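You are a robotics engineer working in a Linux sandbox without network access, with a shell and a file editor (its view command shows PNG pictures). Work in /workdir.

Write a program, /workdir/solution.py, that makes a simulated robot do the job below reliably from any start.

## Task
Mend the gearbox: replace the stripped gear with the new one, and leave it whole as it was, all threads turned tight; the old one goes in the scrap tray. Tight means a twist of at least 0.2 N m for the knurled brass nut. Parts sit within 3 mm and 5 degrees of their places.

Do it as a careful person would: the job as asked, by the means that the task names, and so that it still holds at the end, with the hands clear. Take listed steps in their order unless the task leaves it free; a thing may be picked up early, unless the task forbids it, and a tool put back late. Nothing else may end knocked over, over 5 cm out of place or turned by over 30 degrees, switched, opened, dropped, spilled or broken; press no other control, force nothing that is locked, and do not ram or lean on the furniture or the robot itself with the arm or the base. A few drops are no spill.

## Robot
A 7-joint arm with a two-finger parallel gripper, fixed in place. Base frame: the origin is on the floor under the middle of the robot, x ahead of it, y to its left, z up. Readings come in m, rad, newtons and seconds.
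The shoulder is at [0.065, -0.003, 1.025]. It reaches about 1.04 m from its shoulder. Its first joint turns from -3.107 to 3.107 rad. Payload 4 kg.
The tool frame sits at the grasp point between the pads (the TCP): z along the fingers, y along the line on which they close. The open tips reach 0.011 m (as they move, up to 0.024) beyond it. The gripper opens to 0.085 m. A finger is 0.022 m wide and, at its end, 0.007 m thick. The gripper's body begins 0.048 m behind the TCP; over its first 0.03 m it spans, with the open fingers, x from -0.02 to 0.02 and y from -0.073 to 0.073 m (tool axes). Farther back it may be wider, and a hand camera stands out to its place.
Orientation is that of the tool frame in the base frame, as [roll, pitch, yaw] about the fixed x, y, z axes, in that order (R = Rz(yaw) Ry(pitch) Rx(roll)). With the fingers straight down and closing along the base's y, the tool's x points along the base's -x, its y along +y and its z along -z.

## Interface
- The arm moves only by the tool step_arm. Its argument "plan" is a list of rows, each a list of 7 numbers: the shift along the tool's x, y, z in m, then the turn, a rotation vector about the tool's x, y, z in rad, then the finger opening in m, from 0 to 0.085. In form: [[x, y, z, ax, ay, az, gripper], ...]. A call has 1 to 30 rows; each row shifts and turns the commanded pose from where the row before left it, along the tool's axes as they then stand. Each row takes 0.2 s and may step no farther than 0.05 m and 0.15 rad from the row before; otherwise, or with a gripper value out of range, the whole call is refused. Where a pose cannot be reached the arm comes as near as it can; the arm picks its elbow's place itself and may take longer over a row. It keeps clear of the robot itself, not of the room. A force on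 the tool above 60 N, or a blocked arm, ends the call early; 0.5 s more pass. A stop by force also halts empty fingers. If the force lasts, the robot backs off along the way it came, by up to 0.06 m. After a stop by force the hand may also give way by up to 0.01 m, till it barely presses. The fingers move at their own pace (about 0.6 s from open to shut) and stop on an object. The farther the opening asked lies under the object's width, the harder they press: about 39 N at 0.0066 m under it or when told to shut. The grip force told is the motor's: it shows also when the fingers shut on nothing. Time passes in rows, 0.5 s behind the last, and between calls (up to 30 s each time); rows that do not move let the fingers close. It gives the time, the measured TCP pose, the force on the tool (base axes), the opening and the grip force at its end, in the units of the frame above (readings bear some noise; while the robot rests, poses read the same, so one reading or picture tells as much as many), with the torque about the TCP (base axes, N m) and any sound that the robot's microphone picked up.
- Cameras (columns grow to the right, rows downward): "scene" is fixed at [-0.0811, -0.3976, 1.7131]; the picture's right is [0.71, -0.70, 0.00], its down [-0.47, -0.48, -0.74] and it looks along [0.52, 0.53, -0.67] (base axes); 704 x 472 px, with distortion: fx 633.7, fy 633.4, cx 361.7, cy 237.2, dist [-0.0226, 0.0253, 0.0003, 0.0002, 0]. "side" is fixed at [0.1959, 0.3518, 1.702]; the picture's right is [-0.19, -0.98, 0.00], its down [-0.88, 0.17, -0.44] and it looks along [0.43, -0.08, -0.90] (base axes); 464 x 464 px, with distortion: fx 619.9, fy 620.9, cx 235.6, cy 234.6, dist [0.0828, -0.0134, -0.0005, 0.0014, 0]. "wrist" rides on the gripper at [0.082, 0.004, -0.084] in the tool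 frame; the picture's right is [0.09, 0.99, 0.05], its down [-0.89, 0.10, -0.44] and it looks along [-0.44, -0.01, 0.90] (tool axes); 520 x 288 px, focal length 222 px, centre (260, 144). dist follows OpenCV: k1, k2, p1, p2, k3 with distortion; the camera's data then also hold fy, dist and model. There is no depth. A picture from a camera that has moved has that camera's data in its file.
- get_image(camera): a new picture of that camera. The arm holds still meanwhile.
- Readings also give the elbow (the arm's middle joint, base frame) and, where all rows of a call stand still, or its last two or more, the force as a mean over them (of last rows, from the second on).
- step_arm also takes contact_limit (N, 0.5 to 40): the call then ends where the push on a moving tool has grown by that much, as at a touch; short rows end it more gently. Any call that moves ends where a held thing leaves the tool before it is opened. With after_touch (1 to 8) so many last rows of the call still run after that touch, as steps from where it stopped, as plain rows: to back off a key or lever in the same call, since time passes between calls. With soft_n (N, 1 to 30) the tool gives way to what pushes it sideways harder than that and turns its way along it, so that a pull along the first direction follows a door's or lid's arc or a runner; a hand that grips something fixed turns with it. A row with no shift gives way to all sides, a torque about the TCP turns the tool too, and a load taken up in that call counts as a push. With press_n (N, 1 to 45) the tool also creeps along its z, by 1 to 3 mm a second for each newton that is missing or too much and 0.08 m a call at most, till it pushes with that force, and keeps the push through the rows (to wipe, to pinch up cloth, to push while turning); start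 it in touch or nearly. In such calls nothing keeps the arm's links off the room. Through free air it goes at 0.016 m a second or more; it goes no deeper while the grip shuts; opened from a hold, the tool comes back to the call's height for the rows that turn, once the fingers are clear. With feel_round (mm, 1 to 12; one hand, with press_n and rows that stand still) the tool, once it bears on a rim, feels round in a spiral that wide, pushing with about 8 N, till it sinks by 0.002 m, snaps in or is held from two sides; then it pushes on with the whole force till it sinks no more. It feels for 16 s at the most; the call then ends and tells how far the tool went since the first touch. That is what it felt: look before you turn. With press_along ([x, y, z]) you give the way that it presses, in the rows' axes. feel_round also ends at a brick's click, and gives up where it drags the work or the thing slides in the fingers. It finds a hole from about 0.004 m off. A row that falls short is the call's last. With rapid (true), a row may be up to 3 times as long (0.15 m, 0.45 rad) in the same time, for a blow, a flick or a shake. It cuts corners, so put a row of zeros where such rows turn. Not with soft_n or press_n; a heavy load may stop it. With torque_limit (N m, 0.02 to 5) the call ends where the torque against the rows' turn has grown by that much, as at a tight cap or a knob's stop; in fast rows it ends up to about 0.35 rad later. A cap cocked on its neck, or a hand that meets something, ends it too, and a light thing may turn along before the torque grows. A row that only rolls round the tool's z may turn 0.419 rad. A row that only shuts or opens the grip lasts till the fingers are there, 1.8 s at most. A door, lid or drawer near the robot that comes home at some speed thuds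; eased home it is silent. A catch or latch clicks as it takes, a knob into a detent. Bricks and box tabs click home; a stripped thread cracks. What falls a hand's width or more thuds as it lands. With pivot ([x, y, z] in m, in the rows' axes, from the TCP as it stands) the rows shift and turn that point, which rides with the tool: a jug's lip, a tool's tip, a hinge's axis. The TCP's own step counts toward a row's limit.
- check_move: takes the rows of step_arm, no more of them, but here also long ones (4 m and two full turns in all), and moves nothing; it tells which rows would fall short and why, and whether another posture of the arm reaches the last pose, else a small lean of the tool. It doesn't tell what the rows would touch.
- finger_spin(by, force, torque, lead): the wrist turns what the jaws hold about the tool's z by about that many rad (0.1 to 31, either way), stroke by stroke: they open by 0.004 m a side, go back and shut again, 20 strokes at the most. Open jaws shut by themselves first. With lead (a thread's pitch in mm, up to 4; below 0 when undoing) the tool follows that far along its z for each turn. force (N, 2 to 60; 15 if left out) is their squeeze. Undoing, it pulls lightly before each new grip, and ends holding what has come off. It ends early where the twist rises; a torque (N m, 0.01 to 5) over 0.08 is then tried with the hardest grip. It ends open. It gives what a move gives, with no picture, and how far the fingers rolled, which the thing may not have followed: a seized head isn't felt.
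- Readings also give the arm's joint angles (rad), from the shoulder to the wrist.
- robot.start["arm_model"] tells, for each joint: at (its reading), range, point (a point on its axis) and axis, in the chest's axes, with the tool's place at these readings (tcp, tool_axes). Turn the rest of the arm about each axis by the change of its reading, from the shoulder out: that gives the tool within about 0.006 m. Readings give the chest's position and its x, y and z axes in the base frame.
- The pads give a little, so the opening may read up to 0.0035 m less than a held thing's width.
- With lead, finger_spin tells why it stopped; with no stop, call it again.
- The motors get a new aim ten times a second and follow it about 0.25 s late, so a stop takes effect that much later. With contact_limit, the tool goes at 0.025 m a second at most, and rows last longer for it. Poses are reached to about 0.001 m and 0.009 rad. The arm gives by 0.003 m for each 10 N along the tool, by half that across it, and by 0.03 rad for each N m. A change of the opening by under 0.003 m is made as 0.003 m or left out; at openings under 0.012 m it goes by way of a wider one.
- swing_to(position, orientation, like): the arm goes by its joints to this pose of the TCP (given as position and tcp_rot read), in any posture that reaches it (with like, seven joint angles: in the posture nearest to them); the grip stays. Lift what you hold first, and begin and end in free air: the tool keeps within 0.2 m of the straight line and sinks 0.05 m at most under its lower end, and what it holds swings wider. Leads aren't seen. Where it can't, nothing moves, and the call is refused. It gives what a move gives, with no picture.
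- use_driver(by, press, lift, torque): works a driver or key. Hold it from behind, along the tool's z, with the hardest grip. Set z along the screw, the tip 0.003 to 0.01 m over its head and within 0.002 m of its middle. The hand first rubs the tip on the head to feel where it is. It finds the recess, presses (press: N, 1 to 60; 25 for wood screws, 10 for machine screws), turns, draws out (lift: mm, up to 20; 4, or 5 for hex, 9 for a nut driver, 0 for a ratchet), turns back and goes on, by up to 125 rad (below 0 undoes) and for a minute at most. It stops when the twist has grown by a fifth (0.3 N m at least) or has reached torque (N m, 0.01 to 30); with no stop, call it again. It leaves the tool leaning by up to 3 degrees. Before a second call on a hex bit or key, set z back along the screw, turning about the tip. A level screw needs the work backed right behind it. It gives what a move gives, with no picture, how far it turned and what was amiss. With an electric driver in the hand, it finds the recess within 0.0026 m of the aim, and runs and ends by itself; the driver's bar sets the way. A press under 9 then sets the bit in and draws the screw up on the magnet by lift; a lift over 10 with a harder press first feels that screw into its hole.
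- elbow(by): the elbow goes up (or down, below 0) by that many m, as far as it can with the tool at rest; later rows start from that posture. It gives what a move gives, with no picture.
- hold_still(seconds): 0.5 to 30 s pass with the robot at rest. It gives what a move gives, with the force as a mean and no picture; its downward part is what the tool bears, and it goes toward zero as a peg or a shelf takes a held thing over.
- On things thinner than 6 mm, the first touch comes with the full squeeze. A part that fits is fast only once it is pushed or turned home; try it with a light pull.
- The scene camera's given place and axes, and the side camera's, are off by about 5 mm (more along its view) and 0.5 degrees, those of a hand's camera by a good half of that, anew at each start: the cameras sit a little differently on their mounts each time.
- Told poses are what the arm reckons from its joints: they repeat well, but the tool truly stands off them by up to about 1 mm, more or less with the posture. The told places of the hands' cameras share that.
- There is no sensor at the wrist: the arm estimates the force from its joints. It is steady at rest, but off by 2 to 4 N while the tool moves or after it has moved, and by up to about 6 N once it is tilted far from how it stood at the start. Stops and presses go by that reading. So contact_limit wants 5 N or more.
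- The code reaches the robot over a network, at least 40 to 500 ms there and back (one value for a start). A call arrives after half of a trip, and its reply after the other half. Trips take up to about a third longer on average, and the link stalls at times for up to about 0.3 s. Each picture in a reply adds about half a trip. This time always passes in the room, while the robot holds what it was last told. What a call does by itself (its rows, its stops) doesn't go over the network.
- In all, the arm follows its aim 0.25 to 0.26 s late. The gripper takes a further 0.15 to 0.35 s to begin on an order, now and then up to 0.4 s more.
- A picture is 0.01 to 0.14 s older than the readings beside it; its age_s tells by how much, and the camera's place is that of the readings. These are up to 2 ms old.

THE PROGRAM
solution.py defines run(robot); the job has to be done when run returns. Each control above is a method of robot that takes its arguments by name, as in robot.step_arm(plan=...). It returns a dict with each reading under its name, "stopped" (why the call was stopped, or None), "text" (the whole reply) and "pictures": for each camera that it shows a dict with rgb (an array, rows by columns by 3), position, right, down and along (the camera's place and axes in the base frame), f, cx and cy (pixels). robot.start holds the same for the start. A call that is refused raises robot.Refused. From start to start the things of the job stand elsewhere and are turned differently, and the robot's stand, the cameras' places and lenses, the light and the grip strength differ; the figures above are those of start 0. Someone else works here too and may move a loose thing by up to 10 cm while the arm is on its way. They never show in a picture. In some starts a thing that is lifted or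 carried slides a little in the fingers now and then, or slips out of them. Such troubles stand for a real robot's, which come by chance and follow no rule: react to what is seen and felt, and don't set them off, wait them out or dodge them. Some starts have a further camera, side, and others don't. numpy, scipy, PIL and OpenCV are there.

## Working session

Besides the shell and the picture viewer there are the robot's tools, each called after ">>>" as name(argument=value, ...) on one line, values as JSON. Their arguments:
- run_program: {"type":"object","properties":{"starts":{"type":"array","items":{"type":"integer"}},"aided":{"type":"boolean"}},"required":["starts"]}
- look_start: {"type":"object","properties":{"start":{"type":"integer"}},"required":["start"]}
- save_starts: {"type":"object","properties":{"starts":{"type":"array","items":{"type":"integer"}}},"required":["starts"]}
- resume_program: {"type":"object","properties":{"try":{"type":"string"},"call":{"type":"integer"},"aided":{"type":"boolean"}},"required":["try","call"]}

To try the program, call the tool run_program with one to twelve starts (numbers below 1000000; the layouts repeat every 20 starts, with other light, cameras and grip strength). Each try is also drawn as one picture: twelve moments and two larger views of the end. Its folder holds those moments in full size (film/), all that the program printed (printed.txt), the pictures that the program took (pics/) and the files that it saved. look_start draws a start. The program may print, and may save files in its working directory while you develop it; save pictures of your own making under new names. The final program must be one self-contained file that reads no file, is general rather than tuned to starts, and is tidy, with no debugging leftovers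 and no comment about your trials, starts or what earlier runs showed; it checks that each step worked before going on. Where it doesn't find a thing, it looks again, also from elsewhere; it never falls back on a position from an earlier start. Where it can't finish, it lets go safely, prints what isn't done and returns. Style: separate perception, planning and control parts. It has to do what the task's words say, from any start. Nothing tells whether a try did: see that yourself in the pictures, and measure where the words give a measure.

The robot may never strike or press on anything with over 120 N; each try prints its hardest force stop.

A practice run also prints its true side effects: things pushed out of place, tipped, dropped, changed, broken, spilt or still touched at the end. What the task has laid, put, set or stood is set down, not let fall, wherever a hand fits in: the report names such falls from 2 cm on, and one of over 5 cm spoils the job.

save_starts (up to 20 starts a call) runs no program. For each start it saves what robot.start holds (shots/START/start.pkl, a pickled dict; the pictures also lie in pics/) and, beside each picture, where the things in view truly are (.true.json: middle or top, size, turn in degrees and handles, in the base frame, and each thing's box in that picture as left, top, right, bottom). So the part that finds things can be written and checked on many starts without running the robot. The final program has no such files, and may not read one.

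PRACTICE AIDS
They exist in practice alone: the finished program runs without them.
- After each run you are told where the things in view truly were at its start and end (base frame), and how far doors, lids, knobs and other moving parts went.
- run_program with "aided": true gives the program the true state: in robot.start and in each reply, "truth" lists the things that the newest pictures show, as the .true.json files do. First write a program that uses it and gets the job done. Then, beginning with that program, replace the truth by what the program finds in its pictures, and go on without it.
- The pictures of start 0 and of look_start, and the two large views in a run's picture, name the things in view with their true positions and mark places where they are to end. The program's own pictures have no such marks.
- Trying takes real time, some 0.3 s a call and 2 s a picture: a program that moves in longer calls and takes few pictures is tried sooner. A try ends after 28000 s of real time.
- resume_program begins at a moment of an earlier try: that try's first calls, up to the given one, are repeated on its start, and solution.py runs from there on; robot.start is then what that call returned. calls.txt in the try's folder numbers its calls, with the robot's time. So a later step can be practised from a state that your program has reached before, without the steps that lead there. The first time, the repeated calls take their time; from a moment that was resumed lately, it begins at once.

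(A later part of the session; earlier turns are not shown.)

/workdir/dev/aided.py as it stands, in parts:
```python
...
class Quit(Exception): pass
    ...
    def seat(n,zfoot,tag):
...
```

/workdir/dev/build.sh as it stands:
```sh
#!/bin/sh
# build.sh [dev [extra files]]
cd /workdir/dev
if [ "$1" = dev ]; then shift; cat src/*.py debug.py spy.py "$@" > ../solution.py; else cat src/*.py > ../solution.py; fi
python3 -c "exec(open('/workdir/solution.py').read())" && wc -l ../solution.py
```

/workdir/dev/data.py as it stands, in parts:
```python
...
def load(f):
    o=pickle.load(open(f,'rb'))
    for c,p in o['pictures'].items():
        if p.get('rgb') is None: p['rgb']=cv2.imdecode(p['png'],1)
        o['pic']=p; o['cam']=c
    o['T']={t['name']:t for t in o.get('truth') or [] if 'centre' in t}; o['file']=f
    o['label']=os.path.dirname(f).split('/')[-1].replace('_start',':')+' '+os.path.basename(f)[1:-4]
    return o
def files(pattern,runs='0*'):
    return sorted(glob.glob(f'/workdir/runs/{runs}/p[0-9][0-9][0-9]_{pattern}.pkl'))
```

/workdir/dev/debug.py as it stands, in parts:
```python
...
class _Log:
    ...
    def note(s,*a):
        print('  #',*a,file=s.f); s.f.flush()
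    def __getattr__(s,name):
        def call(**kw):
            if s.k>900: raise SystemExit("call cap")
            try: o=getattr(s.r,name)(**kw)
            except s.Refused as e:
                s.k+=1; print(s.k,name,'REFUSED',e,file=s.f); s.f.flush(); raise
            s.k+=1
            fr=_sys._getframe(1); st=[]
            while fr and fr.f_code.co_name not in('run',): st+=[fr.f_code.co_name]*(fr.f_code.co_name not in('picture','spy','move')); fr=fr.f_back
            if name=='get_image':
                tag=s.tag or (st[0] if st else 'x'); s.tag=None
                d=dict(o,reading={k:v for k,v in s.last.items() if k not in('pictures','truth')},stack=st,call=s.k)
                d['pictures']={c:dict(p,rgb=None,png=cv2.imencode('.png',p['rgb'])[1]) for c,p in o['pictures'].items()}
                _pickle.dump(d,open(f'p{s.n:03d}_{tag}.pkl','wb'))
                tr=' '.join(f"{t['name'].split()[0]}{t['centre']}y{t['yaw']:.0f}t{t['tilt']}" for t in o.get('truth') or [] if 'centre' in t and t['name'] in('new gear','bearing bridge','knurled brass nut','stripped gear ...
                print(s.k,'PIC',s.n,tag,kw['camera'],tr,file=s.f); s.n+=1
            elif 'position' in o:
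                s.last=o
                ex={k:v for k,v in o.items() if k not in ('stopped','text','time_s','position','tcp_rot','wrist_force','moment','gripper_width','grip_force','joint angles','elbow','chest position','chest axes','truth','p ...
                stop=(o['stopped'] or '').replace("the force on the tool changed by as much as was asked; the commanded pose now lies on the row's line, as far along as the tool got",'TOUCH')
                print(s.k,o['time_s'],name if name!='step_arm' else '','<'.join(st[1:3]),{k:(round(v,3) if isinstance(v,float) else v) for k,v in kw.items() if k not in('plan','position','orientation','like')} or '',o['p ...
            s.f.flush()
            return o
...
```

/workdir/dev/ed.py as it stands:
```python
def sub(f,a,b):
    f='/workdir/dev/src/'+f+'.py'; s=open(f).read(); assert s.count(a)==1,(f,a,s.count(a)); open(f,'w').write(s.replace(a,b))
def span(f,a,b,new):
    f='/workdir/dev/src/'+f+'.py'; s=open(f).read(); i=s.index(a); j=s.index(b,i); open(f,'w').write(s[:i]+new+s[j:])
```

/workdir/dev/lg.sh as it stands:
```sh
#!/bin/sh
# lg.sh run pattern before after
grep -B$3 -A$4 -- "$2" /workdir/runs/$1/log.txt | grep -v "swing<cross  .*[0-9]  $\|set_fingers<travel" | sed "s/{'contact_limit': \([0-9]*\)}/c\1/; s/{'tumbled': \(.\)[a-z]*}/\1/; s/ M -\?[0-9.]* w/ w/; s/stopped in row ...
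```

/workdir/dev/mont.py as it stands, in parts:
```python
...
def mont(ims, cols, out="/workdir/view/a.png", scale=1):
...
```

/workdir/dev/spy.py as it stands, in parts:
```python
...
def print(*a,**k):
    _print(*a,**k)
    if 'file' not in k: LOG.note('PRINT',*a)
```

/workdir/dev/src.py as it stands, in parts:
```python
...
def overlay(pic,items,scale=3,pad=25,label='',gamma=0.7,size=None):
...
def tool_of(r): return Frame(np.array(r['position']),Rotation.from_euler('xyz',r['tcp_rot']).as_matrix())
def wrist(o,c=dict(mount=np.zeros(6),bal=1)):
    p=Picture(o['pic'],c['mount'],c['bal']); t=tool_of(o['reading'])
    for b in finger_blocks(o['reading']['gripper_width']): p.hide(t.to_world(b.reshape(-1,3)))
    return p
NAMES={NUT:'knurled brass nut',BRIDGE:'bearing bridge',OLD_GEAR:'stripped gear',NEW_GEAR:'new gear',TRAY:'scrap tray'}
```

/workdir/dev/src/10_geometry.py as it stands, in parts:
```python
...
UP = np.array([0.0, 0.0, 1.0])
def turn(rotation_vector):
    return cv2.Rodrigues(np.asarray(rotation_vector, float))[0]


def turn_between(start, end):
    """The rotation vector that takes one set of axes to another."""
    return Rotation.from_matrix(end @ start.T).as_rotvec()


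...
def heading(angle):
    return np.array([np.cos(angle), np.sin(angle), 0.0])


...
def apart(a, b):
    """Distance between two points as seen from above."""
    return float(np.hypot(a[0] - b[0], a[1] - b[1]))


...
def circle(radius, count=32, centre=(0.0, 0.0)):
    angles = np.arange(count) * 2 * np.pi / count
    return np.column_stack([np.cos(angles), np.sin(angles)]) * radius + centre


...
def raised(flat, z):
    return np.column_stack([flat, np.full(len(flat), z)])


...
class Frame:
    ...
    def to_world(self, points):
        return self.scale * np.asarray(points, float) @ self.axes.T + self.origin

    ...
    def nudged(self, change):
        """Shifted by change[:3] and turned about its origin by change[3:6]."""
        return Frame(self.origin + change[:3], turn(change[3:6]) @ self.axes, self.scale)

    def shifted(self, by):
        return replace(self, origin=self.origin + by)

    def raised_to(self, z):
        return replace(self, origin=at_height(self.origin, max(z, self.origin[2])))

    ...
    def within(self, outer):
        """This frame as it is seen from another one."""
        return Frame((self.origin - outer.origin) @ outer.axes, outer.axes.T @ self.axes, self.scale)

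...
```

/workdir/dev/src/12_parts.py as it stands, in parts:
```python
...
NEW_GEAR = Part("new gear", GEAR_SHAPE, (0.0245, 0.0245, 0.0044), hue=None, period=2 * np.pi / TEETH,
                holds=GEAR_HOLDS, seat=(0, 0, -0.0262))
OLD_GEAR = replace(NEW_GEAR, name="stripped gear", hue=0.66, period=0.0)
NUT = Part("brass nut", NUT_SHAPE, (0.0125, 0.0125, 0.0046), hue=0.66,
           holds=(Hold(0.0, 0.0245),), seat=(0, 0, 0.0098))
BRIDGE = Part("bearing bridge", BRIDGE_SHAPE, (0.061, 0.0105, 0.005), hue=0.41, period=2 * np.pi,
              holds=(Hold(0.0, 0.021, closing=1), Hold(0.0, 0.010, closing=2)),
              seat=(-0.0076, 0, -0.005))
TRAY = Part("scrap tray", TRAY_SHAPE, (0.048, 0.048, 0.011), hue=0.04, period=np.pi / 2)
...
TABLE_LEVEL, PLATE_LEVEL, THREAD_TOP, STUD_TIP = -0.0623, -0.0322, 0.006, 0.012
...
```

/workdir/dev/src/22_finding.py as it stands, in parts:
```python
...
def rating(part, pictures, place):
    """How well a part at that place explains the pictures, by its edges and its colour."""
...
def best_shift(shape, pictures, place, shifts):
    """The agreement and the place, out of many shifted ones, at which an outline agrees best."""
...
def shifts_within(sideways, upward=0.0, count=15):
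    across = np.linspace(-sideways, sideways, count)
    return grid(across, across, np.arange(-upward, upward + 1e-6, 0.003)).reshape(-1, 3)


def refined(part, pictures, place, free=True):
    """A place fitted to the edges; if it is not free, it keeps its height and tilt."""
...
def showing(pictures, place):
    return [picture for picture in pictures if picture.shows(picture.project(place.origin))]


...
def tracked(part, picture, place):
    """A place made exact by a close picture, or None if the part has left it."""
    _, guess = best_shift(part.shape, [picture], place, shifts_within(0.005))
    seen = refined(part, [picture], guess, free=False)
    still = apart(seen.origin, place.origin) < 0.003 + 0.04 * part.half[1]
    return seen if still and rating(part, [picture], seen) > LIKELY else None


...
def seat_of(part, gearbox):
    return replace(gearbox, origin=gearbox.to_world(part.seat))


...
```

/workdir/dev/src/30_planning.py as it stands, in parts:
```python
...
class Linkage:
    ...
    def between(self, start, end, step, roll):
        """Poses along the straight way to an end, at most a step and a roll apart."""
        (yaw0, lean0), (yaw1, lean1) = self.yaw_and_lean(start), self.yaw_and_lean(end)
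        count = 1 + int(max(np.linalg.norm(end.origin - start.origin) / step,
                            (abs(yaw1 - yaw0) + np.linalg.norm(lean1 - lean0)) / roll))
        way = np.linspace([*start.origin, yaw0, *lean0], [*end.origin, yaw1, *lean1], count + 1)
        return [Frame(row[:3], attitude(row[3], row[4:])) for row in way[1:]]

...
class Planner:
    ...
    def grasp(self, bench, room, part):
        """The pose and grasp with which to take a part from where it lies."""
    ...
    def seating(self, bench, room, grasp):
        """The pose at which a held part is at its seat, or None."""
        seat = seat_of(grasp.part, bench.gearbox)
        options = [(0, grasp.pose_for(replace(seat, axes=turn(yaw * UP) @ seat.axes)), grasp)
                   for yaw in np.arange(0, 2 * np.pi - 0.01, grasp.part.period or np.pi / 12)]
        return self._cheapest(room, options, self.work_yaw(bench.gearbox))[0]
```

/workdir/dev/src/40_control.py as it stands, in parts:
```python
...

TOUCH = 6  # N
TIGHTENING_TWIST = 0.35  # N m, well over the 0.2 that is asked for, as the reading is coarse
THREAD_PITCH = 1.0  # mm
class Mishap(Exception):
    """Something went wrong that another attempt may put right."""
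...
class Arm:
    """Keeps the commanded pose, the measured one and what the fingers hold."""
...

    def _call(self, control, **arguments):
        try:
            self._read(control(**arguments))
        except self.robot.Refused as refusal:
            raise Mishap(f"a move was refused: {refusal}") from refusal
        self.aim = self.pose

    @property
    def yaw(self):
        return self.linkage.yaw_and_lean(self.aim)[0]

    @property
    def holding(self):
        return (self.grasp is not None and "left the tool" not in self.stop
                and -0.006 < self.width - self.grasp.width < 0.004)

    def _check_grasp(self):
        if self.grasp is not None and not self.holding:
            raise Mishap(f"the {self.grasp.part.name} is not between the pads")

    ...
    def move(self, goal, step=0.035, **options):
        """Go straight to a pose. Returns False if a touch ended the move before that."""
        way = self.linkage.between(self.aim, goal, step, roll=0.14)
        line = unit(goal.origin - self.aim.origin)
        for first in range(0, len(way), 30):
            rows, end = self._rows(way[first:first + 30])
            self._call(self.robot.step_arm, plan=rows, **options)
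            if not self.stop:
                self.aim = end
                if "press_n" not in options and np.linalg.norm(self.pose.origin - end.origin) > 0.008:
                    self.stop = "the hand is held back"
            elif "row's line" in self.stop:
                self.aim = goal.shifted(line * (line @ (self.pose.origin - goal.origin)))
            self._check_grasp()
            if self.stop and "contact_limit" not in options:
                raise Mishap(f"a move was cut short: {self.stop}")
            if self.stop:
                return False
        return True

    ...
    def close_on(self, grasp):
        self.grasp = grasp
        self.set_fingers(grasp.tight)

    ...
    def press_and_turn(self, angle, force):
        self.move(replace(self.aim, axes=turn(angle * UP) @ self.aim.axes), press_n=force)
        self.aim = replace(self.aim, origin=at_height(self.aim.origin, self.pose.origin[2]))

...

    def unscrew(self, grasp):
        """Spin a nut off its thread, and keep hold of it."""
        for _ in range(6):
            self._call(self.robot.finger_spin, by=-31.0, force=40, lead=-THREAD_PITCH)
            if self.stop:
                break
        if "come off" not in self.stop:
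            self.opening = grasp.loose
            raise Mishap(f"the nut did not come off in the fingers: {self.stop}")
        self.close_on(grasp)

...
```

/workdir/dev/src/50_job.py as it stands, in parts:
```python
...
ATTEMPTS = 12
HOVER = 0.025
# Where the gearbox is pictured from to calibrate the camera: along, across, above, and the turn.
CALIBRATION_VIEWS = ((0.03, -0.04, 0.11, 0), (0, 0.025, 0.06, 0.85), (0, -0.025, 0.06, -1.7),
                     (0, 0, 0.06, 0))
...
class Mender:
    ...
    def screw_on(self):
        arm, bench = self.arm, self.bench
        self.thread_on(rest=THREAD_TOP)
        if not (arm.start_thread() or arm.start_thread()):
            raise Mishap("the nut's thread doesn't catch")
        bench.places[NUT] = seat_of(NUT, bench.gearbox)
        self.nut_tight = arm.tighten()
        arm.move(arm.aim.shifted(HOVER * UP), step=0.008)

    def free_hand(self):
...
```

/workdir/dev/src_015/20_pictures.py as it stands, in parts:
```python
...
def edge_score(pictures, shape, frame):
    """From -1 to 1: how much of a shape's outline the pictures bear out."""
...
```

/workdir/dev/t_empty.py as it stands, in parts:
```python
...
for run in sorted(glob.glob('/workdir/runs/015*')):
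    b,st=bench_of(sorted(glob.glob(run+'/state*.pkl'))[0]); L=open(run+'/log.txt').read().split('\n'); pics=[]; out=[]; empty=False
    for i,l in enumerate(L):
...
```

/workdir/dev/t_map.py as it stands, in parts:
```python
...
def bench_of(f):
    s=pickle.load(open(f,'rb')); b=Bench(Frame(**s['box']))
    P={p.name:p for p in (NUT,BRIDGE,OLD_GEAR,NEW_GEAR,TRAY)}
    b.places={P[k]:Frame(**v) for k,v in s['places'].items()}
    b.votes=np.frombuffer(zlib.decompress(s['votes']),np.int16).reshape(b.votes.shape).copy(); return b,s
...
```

```bash
cd /workdir/dev; python3 - <<'E'
from ed import *
sub('10_geometry','''    @property
    def inverse(self):''','''    def way_to(self, end, step, angle):
        """Frames along the shortest way to another one, at most a step and an angle apart."""
        change = np.array([end.origin - self.origin, turn_between(self.axes, end.axes)])
        count = 1 + int(max(np.linalg.norm(change, axis=1) / [step, angle]))
        return [self.nudged(change.ravel() * (k + 1) / count) for k in range(count)]

    @property
    def inverse(self):''')
sub('10_geometry','''    def raised_to(self, z):''','''    def spun(self, angle):
        """Turned about the upright through its origin."""
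        return replace(self, axes=turn(angle * UP) @ self.axes)

    def raised_to(self, z):''')
sub('40_control','self.linkage.between(self.aim, goal, step, roll=0.14)','self.aim.way_to(goal, step, angle=0.14)')
sub('40_control','self.move(replace(self.aim, axes=turn(angle * UP) @ self.aim.axes), press_n=force)','self.move(self.aim.spun(angle), press_n=force)')
sub('30_planning','replace(seat, axes=turn(yaw * UP) @ seat.axes)','seat.spun(yaw)')
s=open('src/40_control.py').read()
s=s[:s.index('    def unscrew')]+'''    def _spin(self, **arguments):
        """Spin a nut until something ends that. Returns what it was."""
        for _ in range(6):
            self._call(self.robot.finger_spin, **arguments)
            if self.stop:
                break
        return self.stop

    def _unwind(self):
        """After a spin, roll the wrist back from the end of its range and raise the elbow again."""
        self.move(self.aim.spun(np.clip(self.joints[6], -0.7, 0.7) - self.joints[6]))
        self._call(self.robot.elbow, by=0.2)

    def unscrew(self, grasp):
        """Spin a nut off its thread, and keep hold of it."""
        came_off = "come off" in self._spin(by=-31.0, force=40, lead=-THREAD_PITCH)
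        self.opening = grasp.tight if came_off else grasp.loose
        self._unwind()
        if not came_off:
            raise Mishap("the nut did not come off in the fingers")
        self.close_on(grasp)

    def tighten(self):
        """Spin the held nut down, and let go of it. Returns whether the full twist was reached."""
        self.opening, self.grasp = self.grasp.loose, None
        ending = self._spin(by=31.0, force=20, lead=THREAD_PITCH, torque=TIGHTENING_TWIST)
        self.move(self.aim.shifted(HOVER * UP), step=0.008)
        self._unwind()
        return "rose to the torque" in ending


'''
s=s.replace("TOUCH = 6  # N\n","HOVER = 0.025\nTOUCH = 6  # N\n")
open('src/40_control.py','w').write(s)
sub('50_job','HOVER = 0.025\n','')
sub('50_job','''        self.nut_tight = arm.tighten()
        arm.move(arm.aim.shifted(HOVER * UP), step=0.008)
''','''        self.nut_tight = arm.tighten()
''')
E
cd ..
dev/lg.sh 016_start43 "tray has been moved" 8 3; grep -h "tracked scrap" runs/01[56]*/log.txt | head -30
```

```text
114 364.1  feel_to<lift_free c25 [0.6185,0.3775,0.856] [3.14,0.0,1.667] F [0.4,-0.9,-0.3] w 0.0193 36.1  
  # scrapping  [533.6 345.8 778.5 y95 t180] 0.0s
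115 365.0  rise<travel  [0.6185,0.3775,0.8581] [3.14,0.0,1.667] F [0.2,-1.1,-0.4] w 0.0193 35.3  
116 366.1  cross<travel  [0.5333,0.3461,0.8579] [3.138,0.0,1.667] F [1.1,-0.6,0.2] w 0.0193 36.0  
118 368.2  travel<scrap  [0.5337,0.3453,0.8085] [3.14,0.0,1.665] F [0.3,-0.1,0.3] w 0.0193 36.2  
119 PIC 24 scrap wrist stripped[0.534,0.345,0.785]y-85t0
  # tracked scrap tray  None 0.0s
  # PRINT Trying again: the tray has been moved.
120 369.5  feel_to<lift_free c25 [0.534,0.3457,0.8164] [3.14,0.0,1.667] F [0.4,-0.4,-0.4] w 0.0193 35.5  
  # parking  [491.4 445.6 774.7 y95 t180] 0.0s
121 371.1  cross<travel  [0.4919,0.4449,0.8062] [3.14,0.002,1.665] F [0.1,-1.1,0.7] w 0.0193 35.1  
  # tracked scrap tray  [446.0 223.8 750.2 y53 t0] 0.0s
  # tracked scrap tray  [615.0 -8.0 745.3 y82 t0] 0.0s
  # tracked scrap tray  [645.9 104.1 755.6 y66 t0] 0.0s
  # tracked scrap tray  [579.8 97.0 756.8 y44 t0] 0.0s
  # tracked scrap tray  [712.1 -65.0 753.3 y74 t0] 0.0s
  # tracked scrap tray  [532.5 349.1 751.6 y6 t0] 0.0s
  # tracked scrap tray  [661.9 164.7 746.9 y77 t0] 0.0s
  # tracked scrap tray  [749.3 -37.5 746.8 y39 t0] 0.0s
  # tracked scrap tray  [703.6 1.4 748.0 y31 t0] 0.0s
  # tracked scrap tray  [579.0 96.8 756.8 y45 t0] 0.0s
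  # tracked scrap tray  [698.6 8.2 756.8 y87 t0] 0.0s
  # tracked scrap tray  None 0.0s
  # tracked scrap tray  [711.5 -65.0 753.0 y74 t0] 0.0s
  # tracked scrap tray  None 0.0s
  # tracked scrap tray  [535.5 350.1 751.5 y6 t0] 0.0s
  # tracked scrap tray  [747.9 -36.8 745.3 y39 t0] 0.0s
  # tracked scrap tray  [579.5 96.3 756.1 y45 t0] 0.0s
  # tracked scrap tray  [700.2 7.9 757.7 y87 t0] 0.0s
  # tracked scrap tray  [703.6 1.1 747.7 y31 t0] 0.0s
```

```bash
cd /workdir; cat dev/t_map.py; ls dev; grep -n "scrap tray" runs/016_start43/log.txt | cut -c1-150; ls runs/016_start43/*scrap*
```

```text
import sys; sys.path.insert(0,'/workdir/dev')
from src import *
import pickle, zlib, glob
def bench_of(f):
    s=pickle.load(open(f,'rb')); b=Bench(Frame(**s['box']))
    P={p.name:p for p in (NUT,BRIDGE,OLD_GEAR,NEW_GEAR,TRAY)}
    b.places={P[k]:Frame(**v) for k,v in s['places'].items()}
    b.votes=np.frombuffer(zlib.decompress(s['votes']),np.int16).reshape(b.votes.shape).copy(); return b,s
def draw(b):
    o=b.other_heights()-b.table; k=b.known_heights(None)-b.table; m=b.bare_mat()
    im=cv2.applyColorMap(np.clip(np.sqrt(np.clip(o,0,1)/0.3)*255,0,255).astype(np.uint8),cv2.COLORMAP_HOT)[...,::-1].copy()
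    im[m&(o<0.001)]=(0,90,0); im[k>0.001]=im[k>0.001]//2+(0,60,127)
    return np.ascontiguousarray(im[::-1,::-1][60:-60,60:-60])
if __name__=='__main__':
    ims=[draw(bench_of(f)[0]) for a in sys.argv[2:] for f in sorted(glob.glob('/workdir/runs/'+a))]
    mont(ims,int(sys.argv[1]))
aided.py
arm0.py
build.sh
cal.pkl
data.py
debug.py
ed.py
lg.sh
lib0.py
mont.py
show.py
spy.py
src
src.py
src_015
t1.py
t_box.py
t_cal.py
t_col.py
t_dims.py
t_empty.py
t_find.py
t_find2.py
t_map.py
t_mask.py
t_plan.py
t_rect.py
t_seat.py
t_teeth.py
t_wall.py
t_zoom.py
x_drift.py
x_unroll.py
55:  # best_match scrap tray {'tumbled': False} (0.7301, '[534.7 347.5 751.5 y6 t0]') 0.6s
121:  # best_match scrap tray {'tumbled': False} (0.6469, '[533.6 345.8 751.5 y5 t0]') 0.1s
138:  # tracked scrap tray  None 0.0s
156:  # best_match scrap tray {'tumbled': False} (0.6367, '[533.7 345.6 751.5 y5 t0]') 0.1s
181:  # tracked scrap tray  [535.5 350.1 751.5 y6 t0] 0.0s
192:  # best_match scrap tray {'tumbled': False} (0.6284, '[535.3 345.8 751.5 y6 t0]') 0.1s
323:  # best_match scrap tray {'tumbled': False} (0.6274, '[535.7 345.9 751.5 y6 t0]') 0.1s
runs/016_start43/p024_scrap.pkl
runs/016_start43/p031_scrap.pkl
```

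```bash
cd /workdir; cat > dev/t_tray.py <<'E'
import sys; sys.path.insert(0,'/workdir/dev')
from t_map import *
import re
ims=[]
for f in files('scrap','01[56]*'):
    run=os.path.dirname(f); o=load(f)
    b,s=bench_of(sorted(glob.glob(run+'/state*.pkl'))[3 if len(glob.glob(run+'/state*.pkl'))>3 else -1])
    place=b.places[TRAY]; out=[]
    T=[t for t in o['truth'] if t['name']=='scrap tray']
    for hide in (0,1):
        p=wrist(o,s); tool=tool_of(o['reading'])
        if hide: p.hide(tool.to_world(np.vstack([raised(circle(0.026),z) for z in (0.02,0.034)])))
        _, guess = best_shift(TRAY.shape, [p], place, shifts_within(0.005))
        seen = refined(TRAY, [p], guess, free=False)
        out+=[(seen.origin-place.origin)[:2]*1e3,'%.2f %.2f sc%.2f'%(rating(TRAY,[p],seen),edge_score([p],TRAY.shape,seen),seen.scale)]
    print(o['label'],*out,place.origin*1e3,place.scale,T[0].get('centre') if T else '', T[0].get('size') if T else '')
    if '43' in o['label'] or ':3 ' in o['label'] or ':8 ' in o['label']: ims.append(overlay(p,[(TRAY.shape,seen)],size=480,label=o['label']))
mont(ims,2)
E
python3 dev/t_tray.py
```

```text
015:0 021_scrap [1.18 1.86] 0.70 0.70 sc0.99 [1.18 1.82] 0.72 0.72 sc0.99 [444.78 221.93 750.17] 0.9921185470617988 None [0.089, 0.089]
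015:1 024_scrap [-0.27  1.4 ] 0.81 0.81 sc1.01 [-0.26  1.29] 0.83 0.83 sc1.01 [615.32  -9.36 745.27] 1.0113725236664841 None [0.089, 0.089]
015:2 021_scrap [1.28 0.74] 0.73 0.73 sc0.99 [1.26 0.66] 0.75 0.75 sc0.99 [644.67 103.39 755.58] 1.004659180840517 None [0.088, 0.088]
015:27 024_scrap [0.4  0.83] 0.80 0.80 sc0.98 [0.42 0.83] 0.80 0.80 sc0.98 [579.39  96.13 756.8 ] 0.9708948970557626 None [0.085, 0.085]
015:29 021_scrap [-0.08  3.83] 0.76 0.76 sc1.00 [-2.88  4.62] 0.76 0.76 sc1.00 [712.27 -68.81 753.31] 1.0071326766913966 None [0.091, 0.091]
015:3 021_scrap [1.71 2.57] 0.73 0.73 sc1.02 [-1.65  2.46] 0.71 0.71 sc1.01 [534.18 346.71 751.56] 0.9979037294241301 None [0.092, 0.092]
015:4 021_scrap [3.27 3.03] 0.70 0.70 sc0.97 [3.27 3.07] 0.73 0.73 sc0.97 [658.65 161.62 746.95] 0.9620186878329477 None [0.088, 0.088]
015:5 021_scrap [0.88 4.11] 0.74 0.74 sc0.99 [0.88 4.1 ] 0.76 0.76 sc0.99 [748.41 -41.61 746.8 ] 0.9813306362407345 None [0.089, 0.089]
015:6 021_scrap [-2.89 -0.13] 0.74 0.74 sc0.97 [-2.91 -0.06] 0.76 0.76 sc0.97 [706.52   1.54 747.95] 0.9739356471906803 None [0.086, 0.086]
015:7 021_scrap [-1.38 -0.73] 0.65 0.65 sc0.98 [-1.37 -0.77] 0.67 0.67 sc0.98 [580.39  97.56 756.8 ] 0.9787764971530576  
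015:8 021_scrap [ 0.19 -0.09] 0.75 0.75 sc0.98 [ 0.14 -0.01] 0.76 0.76 sc0.98 [698.49   8.18 756.75] 0.9720915144438552 None [0.085, 0.085]
015:9 021_scrap [-2.47  4.45] 0.73 0.73 sc1.00 [-2.61  4.42] 0.77 0.77 sc1.00 [712.59 -69.45 752.98] 1.008503641306685  
015:9 024_scrap [-1.12  4.41] 0.72 0.72 sc1.01 [-1.11  4.41] 0.75 0.75 sc1.01 [712.59 -69.45 752.98] 1.008503641306685  
016:43 024_scrap [-2.69  4.62] 0.71 0.71 sc1.01 [-2.68  4.66] 0.74 0.74 sc1.01 [535.32 345.85 751.53] 0.9920419417680671 None [0.092, 0.092]
016:43 031_scrap [-2.92  4.57] 0.72 0.72 sc1.01 [-2.92  4.57] 0.74 0.74 sc1.01 [535.32 345.85 751.53] 0.9920419417680671 None [0.092, 0.092]
016:45 024_scrap [0.53 5.07] 0.73 0.73 sc0.99 [0.53 5.06] 0.74 0.74 sc0.99 [747.4  -41.91 745.26] 0.9835665382040889 None [0.089, 0.089]
016:47 024_scrap [0.49 1.2 ] 0.79 0.79 sc0.98 [0.48 1.2 ] 0.78 0.78 sc0.98 [579.    95.11 756.11] 0.9808975864506346 None [0.085, 0.085]
016:48 024_scrap [0.52 3.7 ] 0.71 0.71 sc0.96 [1.05 5.33] 0.74 0.74 sc0.96 [699.16   4.31 757.75] 0.9658669270777057 None [0.085, 0.085]
016:6 024_scrap [-0.2   0.65] 0.73 0.73 sc0.98 [-0.21  0.69] 0.74 0.74 sc0.98 [703.82   0.41 747.75] 0.9824220263091814 None [0.086, 0.086]
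```

View /workdir/view/a.png

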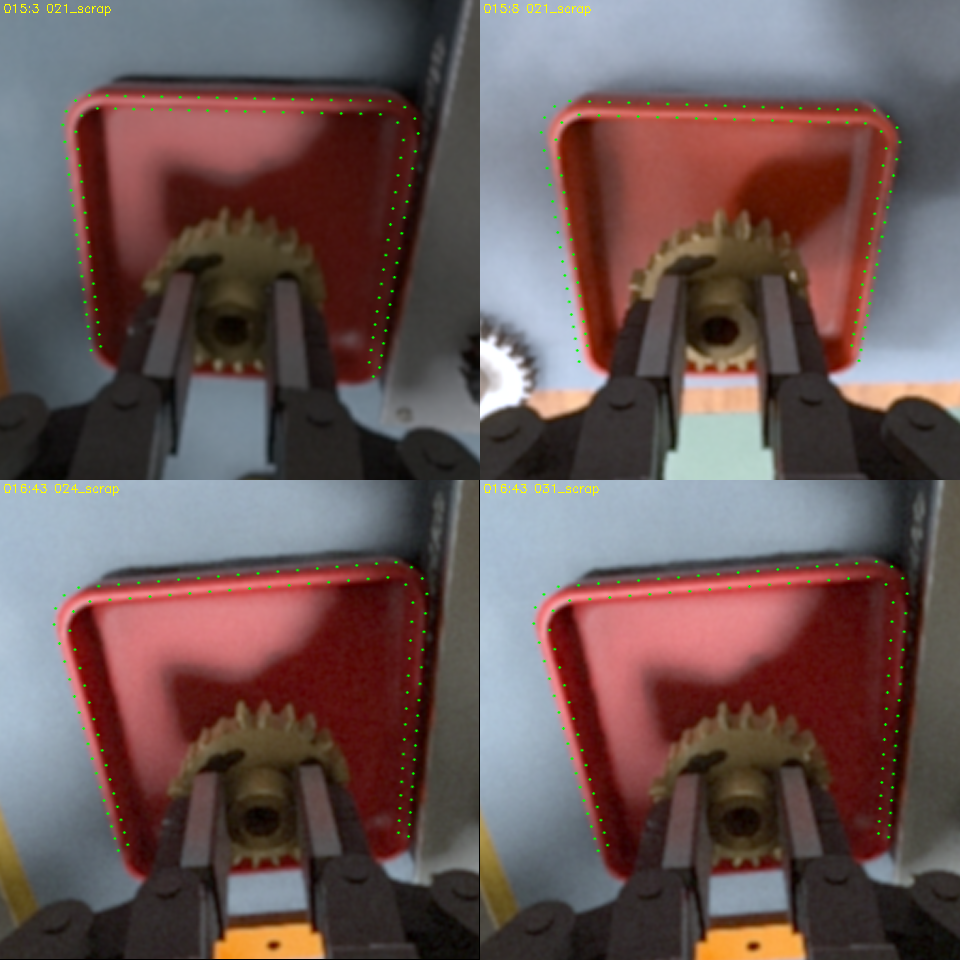

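```bash
cd /workdir/dev; python3 - <<'E'
from ed import *
sub('22_finding','''    _, guess = best_shift(part.shape, [picture], place, shifts_within(0.005))
    seen = refined(part, [picture], guess, free=False)
    still = apart(seen.origin, place.origin) < 0.003 + 0.04 * part.half[1]
''','''    slack = 0.01 if part is TRAY else 0.0036
    _, guess = best_shift(part.shape, [picture], place, shifts_within(1.5 * slack, count=31))
    seen = refined(part, [picture], guess, free=False)
    still = apart(seen.origin, place.origin) < slack
''')
E
cd ..; cat > /tmp/t.py <<'E'
import sys; sys.path.insert(0,'/workdir/dev')
from t_map import *
rng=np.random.default_rng(0)
for f in files('scrap','01[56]*'):
    run=os.path.dirname(f); o=load(f)
    b,s=bench_of(sorted(glob.glob(run+'/state*.pkl'))[3 if len(glob.glob(run+'/state*.pkl'))>3 else -1])
    place=b.places[TRAY]; p=wrist(o,s); r=tracked(TRAY,p,place)
    print(o['label'],r and (r.origin-place.origin)*1e3, [sum(tracked(TRAY,p,place.shifted(d*heading(a))) is not None for a in np.arange(12)*np.pi/6+0.1) for d in (0.02,0.04,0.07)])
E
python3 /tmp/t.py; dev/lg.sh 016_start48 "gripped anew" 16 6
```

```text
015:0 021_scrap [1.19 1.86 0.  ] [0, 0, 0]
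015:1 024_scrap [-0.32  1.38  0.  ] [0, 0, 0]
015:2 021_scrap [1.28 0.76 0.  ] [0, 0, 0]
015:27 024_scrap [0.41 0.84 0.  ] [0, 0, 0]
015:29 021_scrap [-2.97  4.55  0.  ] [0, 0, 0]
015:3 021_scrap [1.42 6.05 0.  ] [1, 0, 0]
015:4 021_scrap [3.27 3.03 0.  ] [0, 0, 0]
015:5 021_scrap [0.88 4.11 0.  ] [0, 0, 0]
015:6 021_scrap [-2.89 -0.13  0.  ] [0, 0, 0]
015:7 021_scrap [-1.38 -0.74  0.  ] [0, 0, 0]
015:8 021_scrap [ 0.17 -0.09  0.  ] [0, 0, 0]
015:9 021_scrap [-2.47  4.45  0.  ] [0, 0, 0]
015:9 024_scrap [1.17 3.89 0.  ] [0, 0, 0]
016:43 024_scrap [-2.69  4.62  0.  ] [2, 0, 0]
016:43 031_scrap [-2.94  4.55  0.  ] [2, 0, 0]
016:45 024_scrap [0.53 5.07 0.  ] [0, 0, 0]
016:47 024_scrap [0.49 1.2  0.  ] [0, 0, 0]
016:48 024_scrap [0.98 5.52 0.  ] [1, 0, 0]
016:6 024_scrap [-0.2   0.66  0.  ] [0, 0, 0]
168 PIC 34 look_at wrist 
169 431.8  cross<travel  [0.6072,0.1885,0.8631] [-3.14,-0.002,1.525] F [-0.7,0.0,0.1] w 0.0851 0.0  
171 PIC 35 look_at wrist 
  # on_stud new gear  [674.6 209.7 787.2 y-95 t5] 0.0s
  # grasp new gear  ('[674.4 209.7 801.2 y87 t179]','G[0.0 -0.0 14.0 y-178 t175]') 0.1s
173 436.5  cross<travel  [0.6742,0.2091,0.8477] [3.122,-0.002,1.525] F [0.0,0.0,0.3] w 0.0612 0.1  
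175 438.5  travel<take  [0.6743,0.2091,0.8254] [3.122,0.0,1.525] F [-1.4,-0.6,0.7] w 0.0612 0.0  
176 440.9  feel_to<take c6 [0.6743,0.2095,0.8016] [3.122,-0.002,1.525] F [-1.1,-0.7,0.4] w 0.0612 0.0  
177 442.1  set_fingers<close_on  [0.6744,0.2095,0.8015] [3.122,-0.002,1.525] F [-1.2,-0.8,0.5] w 0.0484 36.2  
178 PIC 36 shift_of_load wrist new[0.675,0.209,0.788]y134t0
  # shift_in_hand new gear  None 0.0s
179 446.0  feel_to<lift_free c25 [0.6746,0.2096,0.8464] [3.122,-0.002,1.525] F [0.6,-0.5,0.1] w 0.0484 36.2  
  # PRINT Trying again: the new gear has to be gripped anew,squarely.
180 447.3  feel_to<lift_free c25 [0.6743,0.2095,0.8539] [3.122,-0.002,1.525] F [-0.4,-1.5,-0.1] w 0.0484 36.3  
  # parking  [578.9 314.4 768.9 y87 t175] 0.1s
181 449.0  cross<travel  [0.5792,0.3143,0.85] [-3.141,0.084,1.522] F [-0.7,-1.4,0.0] w 0.0484 36.0  
183 451.3  travel<park  [0.5785,0.3141,0.7848] [-3.14,0.082,1.524] F [-0.6,-0.4,-0.5] w 0.0484 36.0  
184 454.0  lower_to<park c6 [0.5793,0.3144,0.7719] [-3.14,0.082,1.524] F [-1.3,-0.9,-0.1] w 0.0484 35.8  TOUCH
```

```bash
cd /workdir; dev/lg.sh 016_start48 "BRING new gear" 0 42 170
```

```text
  # === BRING new gear fit
141 394.1  cross<travel  [0.621,-0.11,0.8314] [-3.142,-0.004,1.526] F [-0.1,-0.1,1.2] w 0.0847 0.0  
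143 PIC 29 look_at wrist 
144 396.2  rise<travel  [0.6204,-0.1106,0.8435] [3.141,0.0,1.524] F [-0.5,-0.7,0.0] w 0.0847 0.1  
145 398.2  cross<travel  [0.5331,-0.0654,0.8424] [3.141,-0.002,1.524] F [-1.0,-0.7,-0.6] w 0.0847 0.1  
147 399.9  travel<look_at  [0.5338,-0.0655,0.8314] [3.141,0.0,1.524] F [0.1,-0.4,1.1] w 0.0847 0.0  
148 PIC 30 look_at wrist 
  # best_match new gear F (0.8445,'[602.1 -45.0 751.3 y-4 t0]') 0.1s
  # grasp new gear  ('[602.1 -45.0 780.9 y132 t180]','G[0.0 -0.0 29.5 y137 t180]') 0.1s
150 404.6  cross<travel  [0.6019,-0.0448,0.8254] [3.141,-0.002,2.311] F [-0.6,-0.7,0.4] w 0.0319 0.2  
152 406.9  travel<take  [0.6021,-0.0447,0.8058] [3.141,-0.002,2.309] F [-1.0,-0.6,1.0] w 0.0319 0.3  
153 PIC 31 take wrist new[0.602,-0.045,0.757]y176t0
  # tracked new gear  [601.3 -44.7 751.3 y-4 t0] 0.0s
154 409.6  feel_to<take c6 [0.6014,-0.0447,0.7807] [-3.14,-0.002,2.309] F [-1.1,0.6,0.8] w 0.0319 0.1  
155 410.8  set_fingers<close_on  [0.6015,-0.0447,0.781] [3.141,-0.002,2.309] F [-1.1,0.7,0.8] w 0.0187 30.6  
156 PIC 32 shift_of_load wrist new[0.602,-0.045,0.757]y176t0
  # shift_in_hand new gear  0.0002 0.0s
157 412.3  feel_to<lift_free c25 [0.6013,-0.0447,0.7889] [3.141,-0.002,2.309] F [0.1,0.4,1.0] w 0.0187 30.7  
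  # seating  [674.2 208.8 811.5 y89 t180] 0.0s
158 413.6  rise<travel  [0.6009,-0.0444,0.8629] [-3.14,-0.002,2.309] F [1.3,0.4,0.1] w 0.0187 30.7  
159 415.8  cross<travel  [0.6739,0.2094,0.8645] [-3.138,0.004,1.555] F [-1.2,-0.7,0.5] w 0.0187 31.3  
161 PIC 33 shift_of_load wrist new[0.674,0.208,0.841]y133t0
  # shift_in_hand new gear  0.0 0.0s
162 422.1  feel_to<thread_on c8 [0.6744,0.2095,0.8122] [3.142,-0.001,1.559] F [-1.4,0.3,7.5] w 0.0187 31.1  
163 424.1  set_fingers<let_go  [0.6743,0.2095,0.8121] [-3.14,0.0,1.559] F [-1.0,-0.5,0.4] w 0.0328 0.1  
164 425.6  release<fit  [0.6743,0.2085,0.8317] [-3.14,-0.001,1.559] F [-0.1,-0.6,1.1] w 0.0328 0.1  
166 428.7  cross<travel  [0.6947,0.1439,0.8631] [-3.14,-0.003,1.525] F [-1.7,0.1,0.4] w 0.0851 0.0  
168 PIC 34 look_at wrist 
169 431.8  cross<travel  [0.6072,0.1885,0.8631] [-3.14,-0.002,1.525] F [-0.7,0.0,0.1] w 0.0851 0.0  
171 PIC 35 look_at wrist 
  # on_stud new gear  [674.6 209.7 787.2 y-95 t5] 0.0s
  # grasp new gear  ('[674.4 209.7 801.2 y87 t179]','G[0.0 -0.0 14.0 y-178 t175]') 0.1s
173 436.5  cross<travel  [0.6742,0.2091,0.8477] [3.122,-0.002,1.525] F [0.0,0.0,0.3] w 0.0612 0.1  
```

```bash
cd /workdir; cat dev/t_seat.py
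```

```text
import sys; sys.path.insert(0,'/workdir/dev')
from t_map import *
import re
ims=[]
for run in sorted(glob.glob('/workdir/runs/'+sys.argv[1])):
    b,st=bench_of(sorted(glob.glob(run+'/state*.pkl'))[0]); L=open(run+'/log.txt').read().split('\n'); pics=[]; out=[]
    for i,l in enumerate(L):
        if ' PIC ' in l and 'look_at' in l: pics.append(int(l.split()[2]))
        m=re.match(r'  # on_stud (.*?)  (.*)',l)
        if m:
            part={p.name:p for p in NAMES}[m.group(1)]; V=[wrist(load(glob.glob(run+'/p%03d_*'%k)[0]),st) for k in pics]
            seat=seat_of(part,b.gearbox); rises = np.arange(0, STUD_TIP - part.seat[2] + 0.012, 0.001)[:, None] * UP
            P=refined(part,V,best_shift(part.shape,V,seat,rises)[1])
            out.append('%s %s e%.2f r%.2f'%(part.name[:4],(P.within(seat).origin*1e3).round(1),edge_score(V,part.shape,P),rating(part,V,P)))
            if 'None' in l: ims+=[overlay(v,[(part.shape,P)],size=250,label=run[-7:]) for v in V]
        if l.startswith('  #'): pics=[]
    print(run[-7:],' | '.join(out))
if ims: mont(ims,6)
```

```bash
cd /workdir; cat > dev/t_seat.py <<'E'
import sys; sys.path.insert(0,'/workdir/dev')
from t_map import *
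import re
ims=[]
for run in sorted(glob.glob('/workdir/runs/'+sys.argv[1])):
    b,st=bench_of(sorted(glob.glob(run+'/state*.pkl'))[0]); L=open(run+'/log.txt').read().split('\n'); pics=[]; out=[]
    for i,l in enumerate(L):
        if ' PIC ' in l and 'look_at' in l: pics.append(int(l.split()[2]))
        m=re.match(r'  # on_stud (.*?)  (.*)',l)
        if m:
            part={p.name:p for p in NAMES}[m.group(1)]; V=[wrist(load(glob.glob(run+'/p%03d_*'%k)[0]),st) for k in pics]
            seat=seat_of(part,b.gearbox); rises = np.arange(0.004, STUD_TIP - part.seat[2] + 0.012, 0.001)[:, None] * UP
            P=refined(part,V,best_shift(part.shape,V,seat,rises)[1]); S=refined(part,V,seat,free=False)
            out.append('%s seat %.2f d%.1f up %.2f z%.1f t%.0f'%(part.name[:4],rating(part,V,S),1e3*apart(S.origin,seat.origin),rating(part,V,P),P.within(seat).origin[2]*1e3,np.degrees(P.tilt)))
            if part is NEW_GEAR and rating(part,V,S)<0.45: ims+=[overlay(v,[(part.shape,S)],size=250,label=run[-7:]) for v in V]
        if l.startswith('  #'): pics=[]
    print(run[-7:],' | '.join(out))
if ims: mont(ims,6)
E
python3 dev/t_seat.py '01[56]*'
```

```text
_start0 new  seat 0.55 d0.5 up 0.57 z0.2 t1 | bear seat 0.76 d0.6 up 0.76 z0.1 t0 | bras seat 0.67 d0.1 up 0.67 z-0.3 t1
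_start1 bear seat 0.75 d0.8 up 0.76 z-1.1 t1 | new  seat 0.55 d0.2 up 0.46 z2.3 t6 | bear seat 0.74 d0.3 up 0.74 z-0.5 t2 | bras seat 0.72 d0.5 up 0.70 z0.3 t2
_start2 new  seat 0.41 d0.6 up 0.21 z6.2 t3 | new  seat 0.57 d0.4 up 0.59 z2.0 t1 | bear seat 0.75 d0.7 up 0.75 z0.2 t1 | bras seat 0.67 d0.2 up 0.68 z0.8 t2
start27 bear seat 0.71 d0.5 up 0.72 z-0.5 t2 | new  seat 0.48 d0.3 up 0.47 z1.1 t4 | bear seat 0.75 d0.1 up 0.75 z-0.0 t2 | bras seat 0.67 d0.3 up 0.69 z0.4 t3
start29 new  seat 0.50 d0.4 up 0.56 z0.2 t3 | new  seat 0.65 d0.5 up 0.67 z0.7 t1 | bear seat 0.80 d0.7 up 0.81 z-0.3 t1 | bras seat 0.67 d0.0 up 0.68 z-0.2 t3
_start3 new  seat 0.52 d0.4 up 0.52 z0.3 t1 | new  seat 0.52 d0.3 up 0.56 z1.2 t3 | bear seat 0.78 d0.8 up 0.76 z-0.1 t2 | bras seat 0.65 d0.2 up 0.65 z0.5 t5
_start4 new  seat 0.56 d1.0 up 0.23 z3.4 t6 | bear seat 0.73 d0.9 up 0.73 z-0.6 t2 | bras seat 0.66 d0.4 up 0.65 z-0.5 t2
_start5 new  seat 0.52 d0.5 up 0.19 z5.4 t2 | bear seat 0.77 d0.2 up 0.77 z0.3 t2 | bras seat 0.73 d0.2 up 0.74 z0.5 t1
_start6 
_start7 new  seat 0.57 d0.4 up 0.56 z-0.8 t1 | bear seat 0.69 d0.3 up 0.69 z-0.1 t0 | bras seat 0.61 d0.2 up 0.61 z0.2 t2
_start8 new  seat 0.72 d0.4 up 0.37 z4.9 t5 | bear seat 0.76 d0.3 up 0.75 z-0.2 t2 | bras seat 0.70 d0.0 up 0.71 z-0.1 t2
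_start9 new  seat 0.39 d0.2 up 0.36 z2.2 t1 | new  seat 0.48 d0.2 up 0.49 z1.2 t2 | bear seat 0.76 d0.6 up 0.77 z0.5 t1 | bras seat 0.64 d0.2 up 0.65 z0.4 t1
start43 new  seat 0.62 d0.4 up 0.62 z0.3 t2 | bear seat 0.71 d0.2 up 0.71 z-0.0 t3 | bras seat 0.69 d0.4 up 0.68 z0.2 t2
start45 new  seat 0.55 d0.4 up 0.55 z-0.2 t1 | bear seat 0.78 d0.7 up 0.78 z0.3 t1 | bras seat 0.72 d0.3 up 0.73 z0.5 t2
start47 new  seat 0.53 d0.1 up 0.54 z-0.2 t1 | bear seat 0.76 d0.6 up 0.75 z0.1 t1 | bras seat 0.69 d0.0 up 0.68 z0.5 t1
start48 new  seat 0.44 d0.6 up 0.30 z5.1 t5 | new  seat 0.39 d0.5 up 0.38 z1.1 t2 | bear seat 0.72 d0.4 up 0.73 z-1.0 t3 | bras seat 0.59 d0.5 up 0.59 z-0.9 t2
start49 
_start6 new  seat 0.55 d0.4 up 0.56 z0.4 t2 | bear seat 0.77 d0.8 up 0.77 z0.3 t1 | bras seat 0.71 d0.3 up 0.75 z0.9 t4
```

View /workdir/view/a.png

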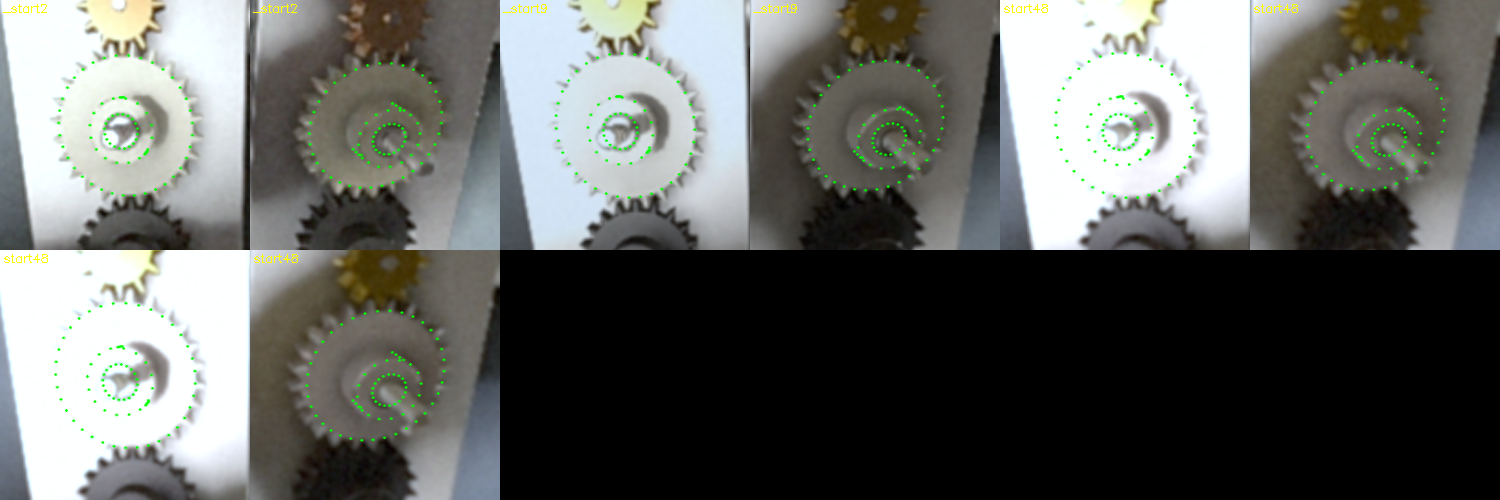

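```bash
cd /workdir/dev; python3 - <<'E'
from ed import *
sub('22_finding','''    rises = np.arange(0, STUD_TIP - part.seat[2] + 0.012, 0.001)[:, None] * UP
    place = refined(part, views, best_shift(part.shape, views, seat, rises)[1])
''','''    rises = np.arange(0.003, STUD_TIP - part.seat[2] + 0.012, 0.001)[:, None] * UP
    short = refined(part, views, best_shift(part.shape, views, seat, rises)[1])
    home = refined(part, views, seat, free=False)
    place = short if rating(part, views, short) > rating(part, views, home) + 0.07 else home
''')
E
cd ..; cat > /tmp/t.py <<'E'
import sys; sys.path.insert(0,'/workdir/dev')
from t_map import *
import re
for run in sorted(glob.glob('/workdir/runs/01[56]*')):
    S=sorted(glob.glob(run+'/state*.pkl'))
    if len(S)<5: continue
    b,st=bench_of(S[0]); L=open(run+'/log.txt').read().split('\n'); on=False; pics=[]
    for l in L:
        if '# scrapping' in l: on=True
        if '# seating' in l and on: break
        if on and ' PIC ' in l and 'look_at' in l: pics.append(int(l.split()[2]))
    V=[wrist(load(glob.glob(run+'/p%03d_*'%k)[0]),st) for k in pics]
    out=[]
    for part in (NEW_GEAR,OLD_GEAR,BRIDGE,NUT):
        seat=seat_of(part,b.gearbox); W=showing(V,seat)
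        for i in range(len(W)-1):
            v=W[i:i+2]; rises = np.arange(0.003, STUD_TIP - part.seat[2] + 0.012, 0.001)[:, None] * UP
            out.append('%s %.2f/%.2f'%(part.name[:3],rating(part,v,refined(part,v,seat,free=False)),rating(part,v,refined(part,v,best_shift(part.shape,v,seat,rises)[1]))))
    print(run[-7:],*out)
E
python3 /tmp/t.py
```

```text
_start0
_start1
_start2
start27
start29
_start3 new 0.06/0.00 str 0.00/-0.00
_start4
_start5
_start7
_start8
_start9
start43 new 0.02/0.02 new 0.02/-0.02 new 0.02/-0.00 new 0.02/0.01 new 0.03/-0.03 new 0.01/0.04 str 0.00/0.00 str 0.00/-0.00 str 0.00/-0.00 str 0.00/0.00 str 0.00/-0.00 str 0.00/0.01 bea -0.00/0.01 bea -0.00/0.00 bea 0.00/0.01 bea -0.01/0.01 bea -0.00/0.00 bra -0.00/-0.00 bra -0.00/-0.00 bra -0.00/-0.00 bra -0.00/-0.00
start45
start47
start48
_start6 new 0.01/-0.01 str 0.00/0.00 bra -0.00/-0.00
```

```bash
cd /workdir; grep -h -B2 "PRINT Trying again: the .* not between" runs/01[3-6]*/log.txt | grep -v "^--" | cut -c1-200 | sed "s/, /,/g"; cat > dev/x_drop.py <<'E'

_move=Arm.move
def _dmove(self,goal,*a,**k):
    if not hasattr(self,'rng'):
        self.rng=np.random.default_rng(int(abs(np.sum(self.robot.start['pictures']['wrist']['rgb'],dtype=np.int64)))); self.drops=0
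    st=[]; fr=_sys._getframe(1)
    while fr: st.append(fr.f_code.co_name); fr=fr.f_back
    far=np.linalg.norm(goal.origin-self.aim.origin)>0.02
    p=0 if self.grasp is None or not far or self.drops>=3 or self.grasp.slant>0.3 else 0.33 if st[0]=='cross' else 0.12 if st[0] in('rise','travel') else 0
    if self.rng.random()<p:
        self.drops+=1; u=self.rng.random()
        if st[0]=='cross': u=u**2 if 'thread_on' not in st else 1-u**2
        way=self.aim.way_to(goal,0.002,0.02); _move(self,way[int(u*len(way))],*a,**k)
        LOG.note('FORCED DROP',self.grasp.part.name,st[:4])
        self._call(self.robot.step_arm,plan=[[0,0,0,0,0,0,round(self.width+0.012,4)]])
        self._call(self.robot.step_arm,plan=[[0,0,0,0,0,0,round(self.opening,4)]])
        self._check_grasp()
    return _move(self,goal,*a,**k)
Arm.move=_dmove
E
sed -i "s/('picture','spy','move')/('picture','spy','move','_dmove')/" dev/debug.py; dev/build.sh dev x_drop.py
```

```text
  # shift_in_hand bearing bridge  -0.0006 0.0s
85 385.3  feel_to<lift_free {'contact_limit': 25} [0.6356,0.2706,0.8429] [3.142,0.0,1.519] F [-1.3,1.0,-1.5] M -0.24 w 0.0124 0.1  stopped in row 11: the held thing left the tool; the commanded 
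  # PRINT Trying again: the bearing bridge is not between the pads.
  # shift_in_hand bearing bridge  -0.0005 0.0s
80 382.9  feel_to<lift_free {'contact_limit': 25} [0.5411,0.3249,0.8523] [3.14,0.002,1.642] F [1.1,1.1,-1.7] M -0.27 w 0.0108 0.2  stopped in row 10: the held thing left the tool; the commanded 
  # PRINT Trying again: the bearing bridge is not between the pads.
  # seating  [688.1 129.2 811.9 y87 t180] 0.0s
172 439.2  rise<travel  [0.5881,0.1612,0.8432] [3.14,0.002,1.52] F [1.5,-1.5,-0.2] M 0.05 w 0.0112 0.1  stopped in row 3: the held thing left the tool; the commanded pose is now the measured one
  # PRINT Trying again: the bearing bridge is not between the pads.
55 325.9 swing_to swing<cross  [0.4614,0.4288,0.8556] [3.14,0.0,0.839] F [1.8,0.3,-1.5] M 0.07 w 0.0248 47.0  
56 328.9 swing_to swing<cross  [0.4424,0.4553,0.8554] [3.14,0.004,1.595] F [2.0,-1.5,-0.4] M 0.06 w 0.0156 2.0 {'heard': 'thud'} the held thing left the tool; the commanded pose is now the measu
  # PRINT Trying again: the brass nut is not between the pads.
77 360.3  rise<travel  [0.5414,0.3248,0.8536] [-3.141,-0.004,1.644] F [0.4,0.1,-2.8] M -0.11 w 0.0212 39.6  
78 362.0  cross<travel  [0.4212,0.3372,0.8538] [3.138,-0.004,1.644] F [0.7,-1.0,-1.9] M -0.04 w 0.012 0.2  stopped in row 4: the held thing left the tool; the commanded pose is now the measured 
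  # PRINT Trying again: the bearing bridge is not between the pads.
54 261.9 swing_to swing<cross  [0.5845,0.1053,0.8526] [-3.141,0.005,-0.928] F [-0.5,0.6,-0.7] M 0.21 w 0.0251 43.7  
55 265.1 swing_to swing<cross  [0.5849,0.0702,0.853] [-3.14,0.002,-0.145] F [1.6,-0.3,-0.9] M 0.01 w 0.0159 0.1 {'heard': 'thud'} the held thing left the tool; the commanded pose is now the meas
  # PRINT Trying again: the brass nut is not between the pads.
1812 ../solution.py
```

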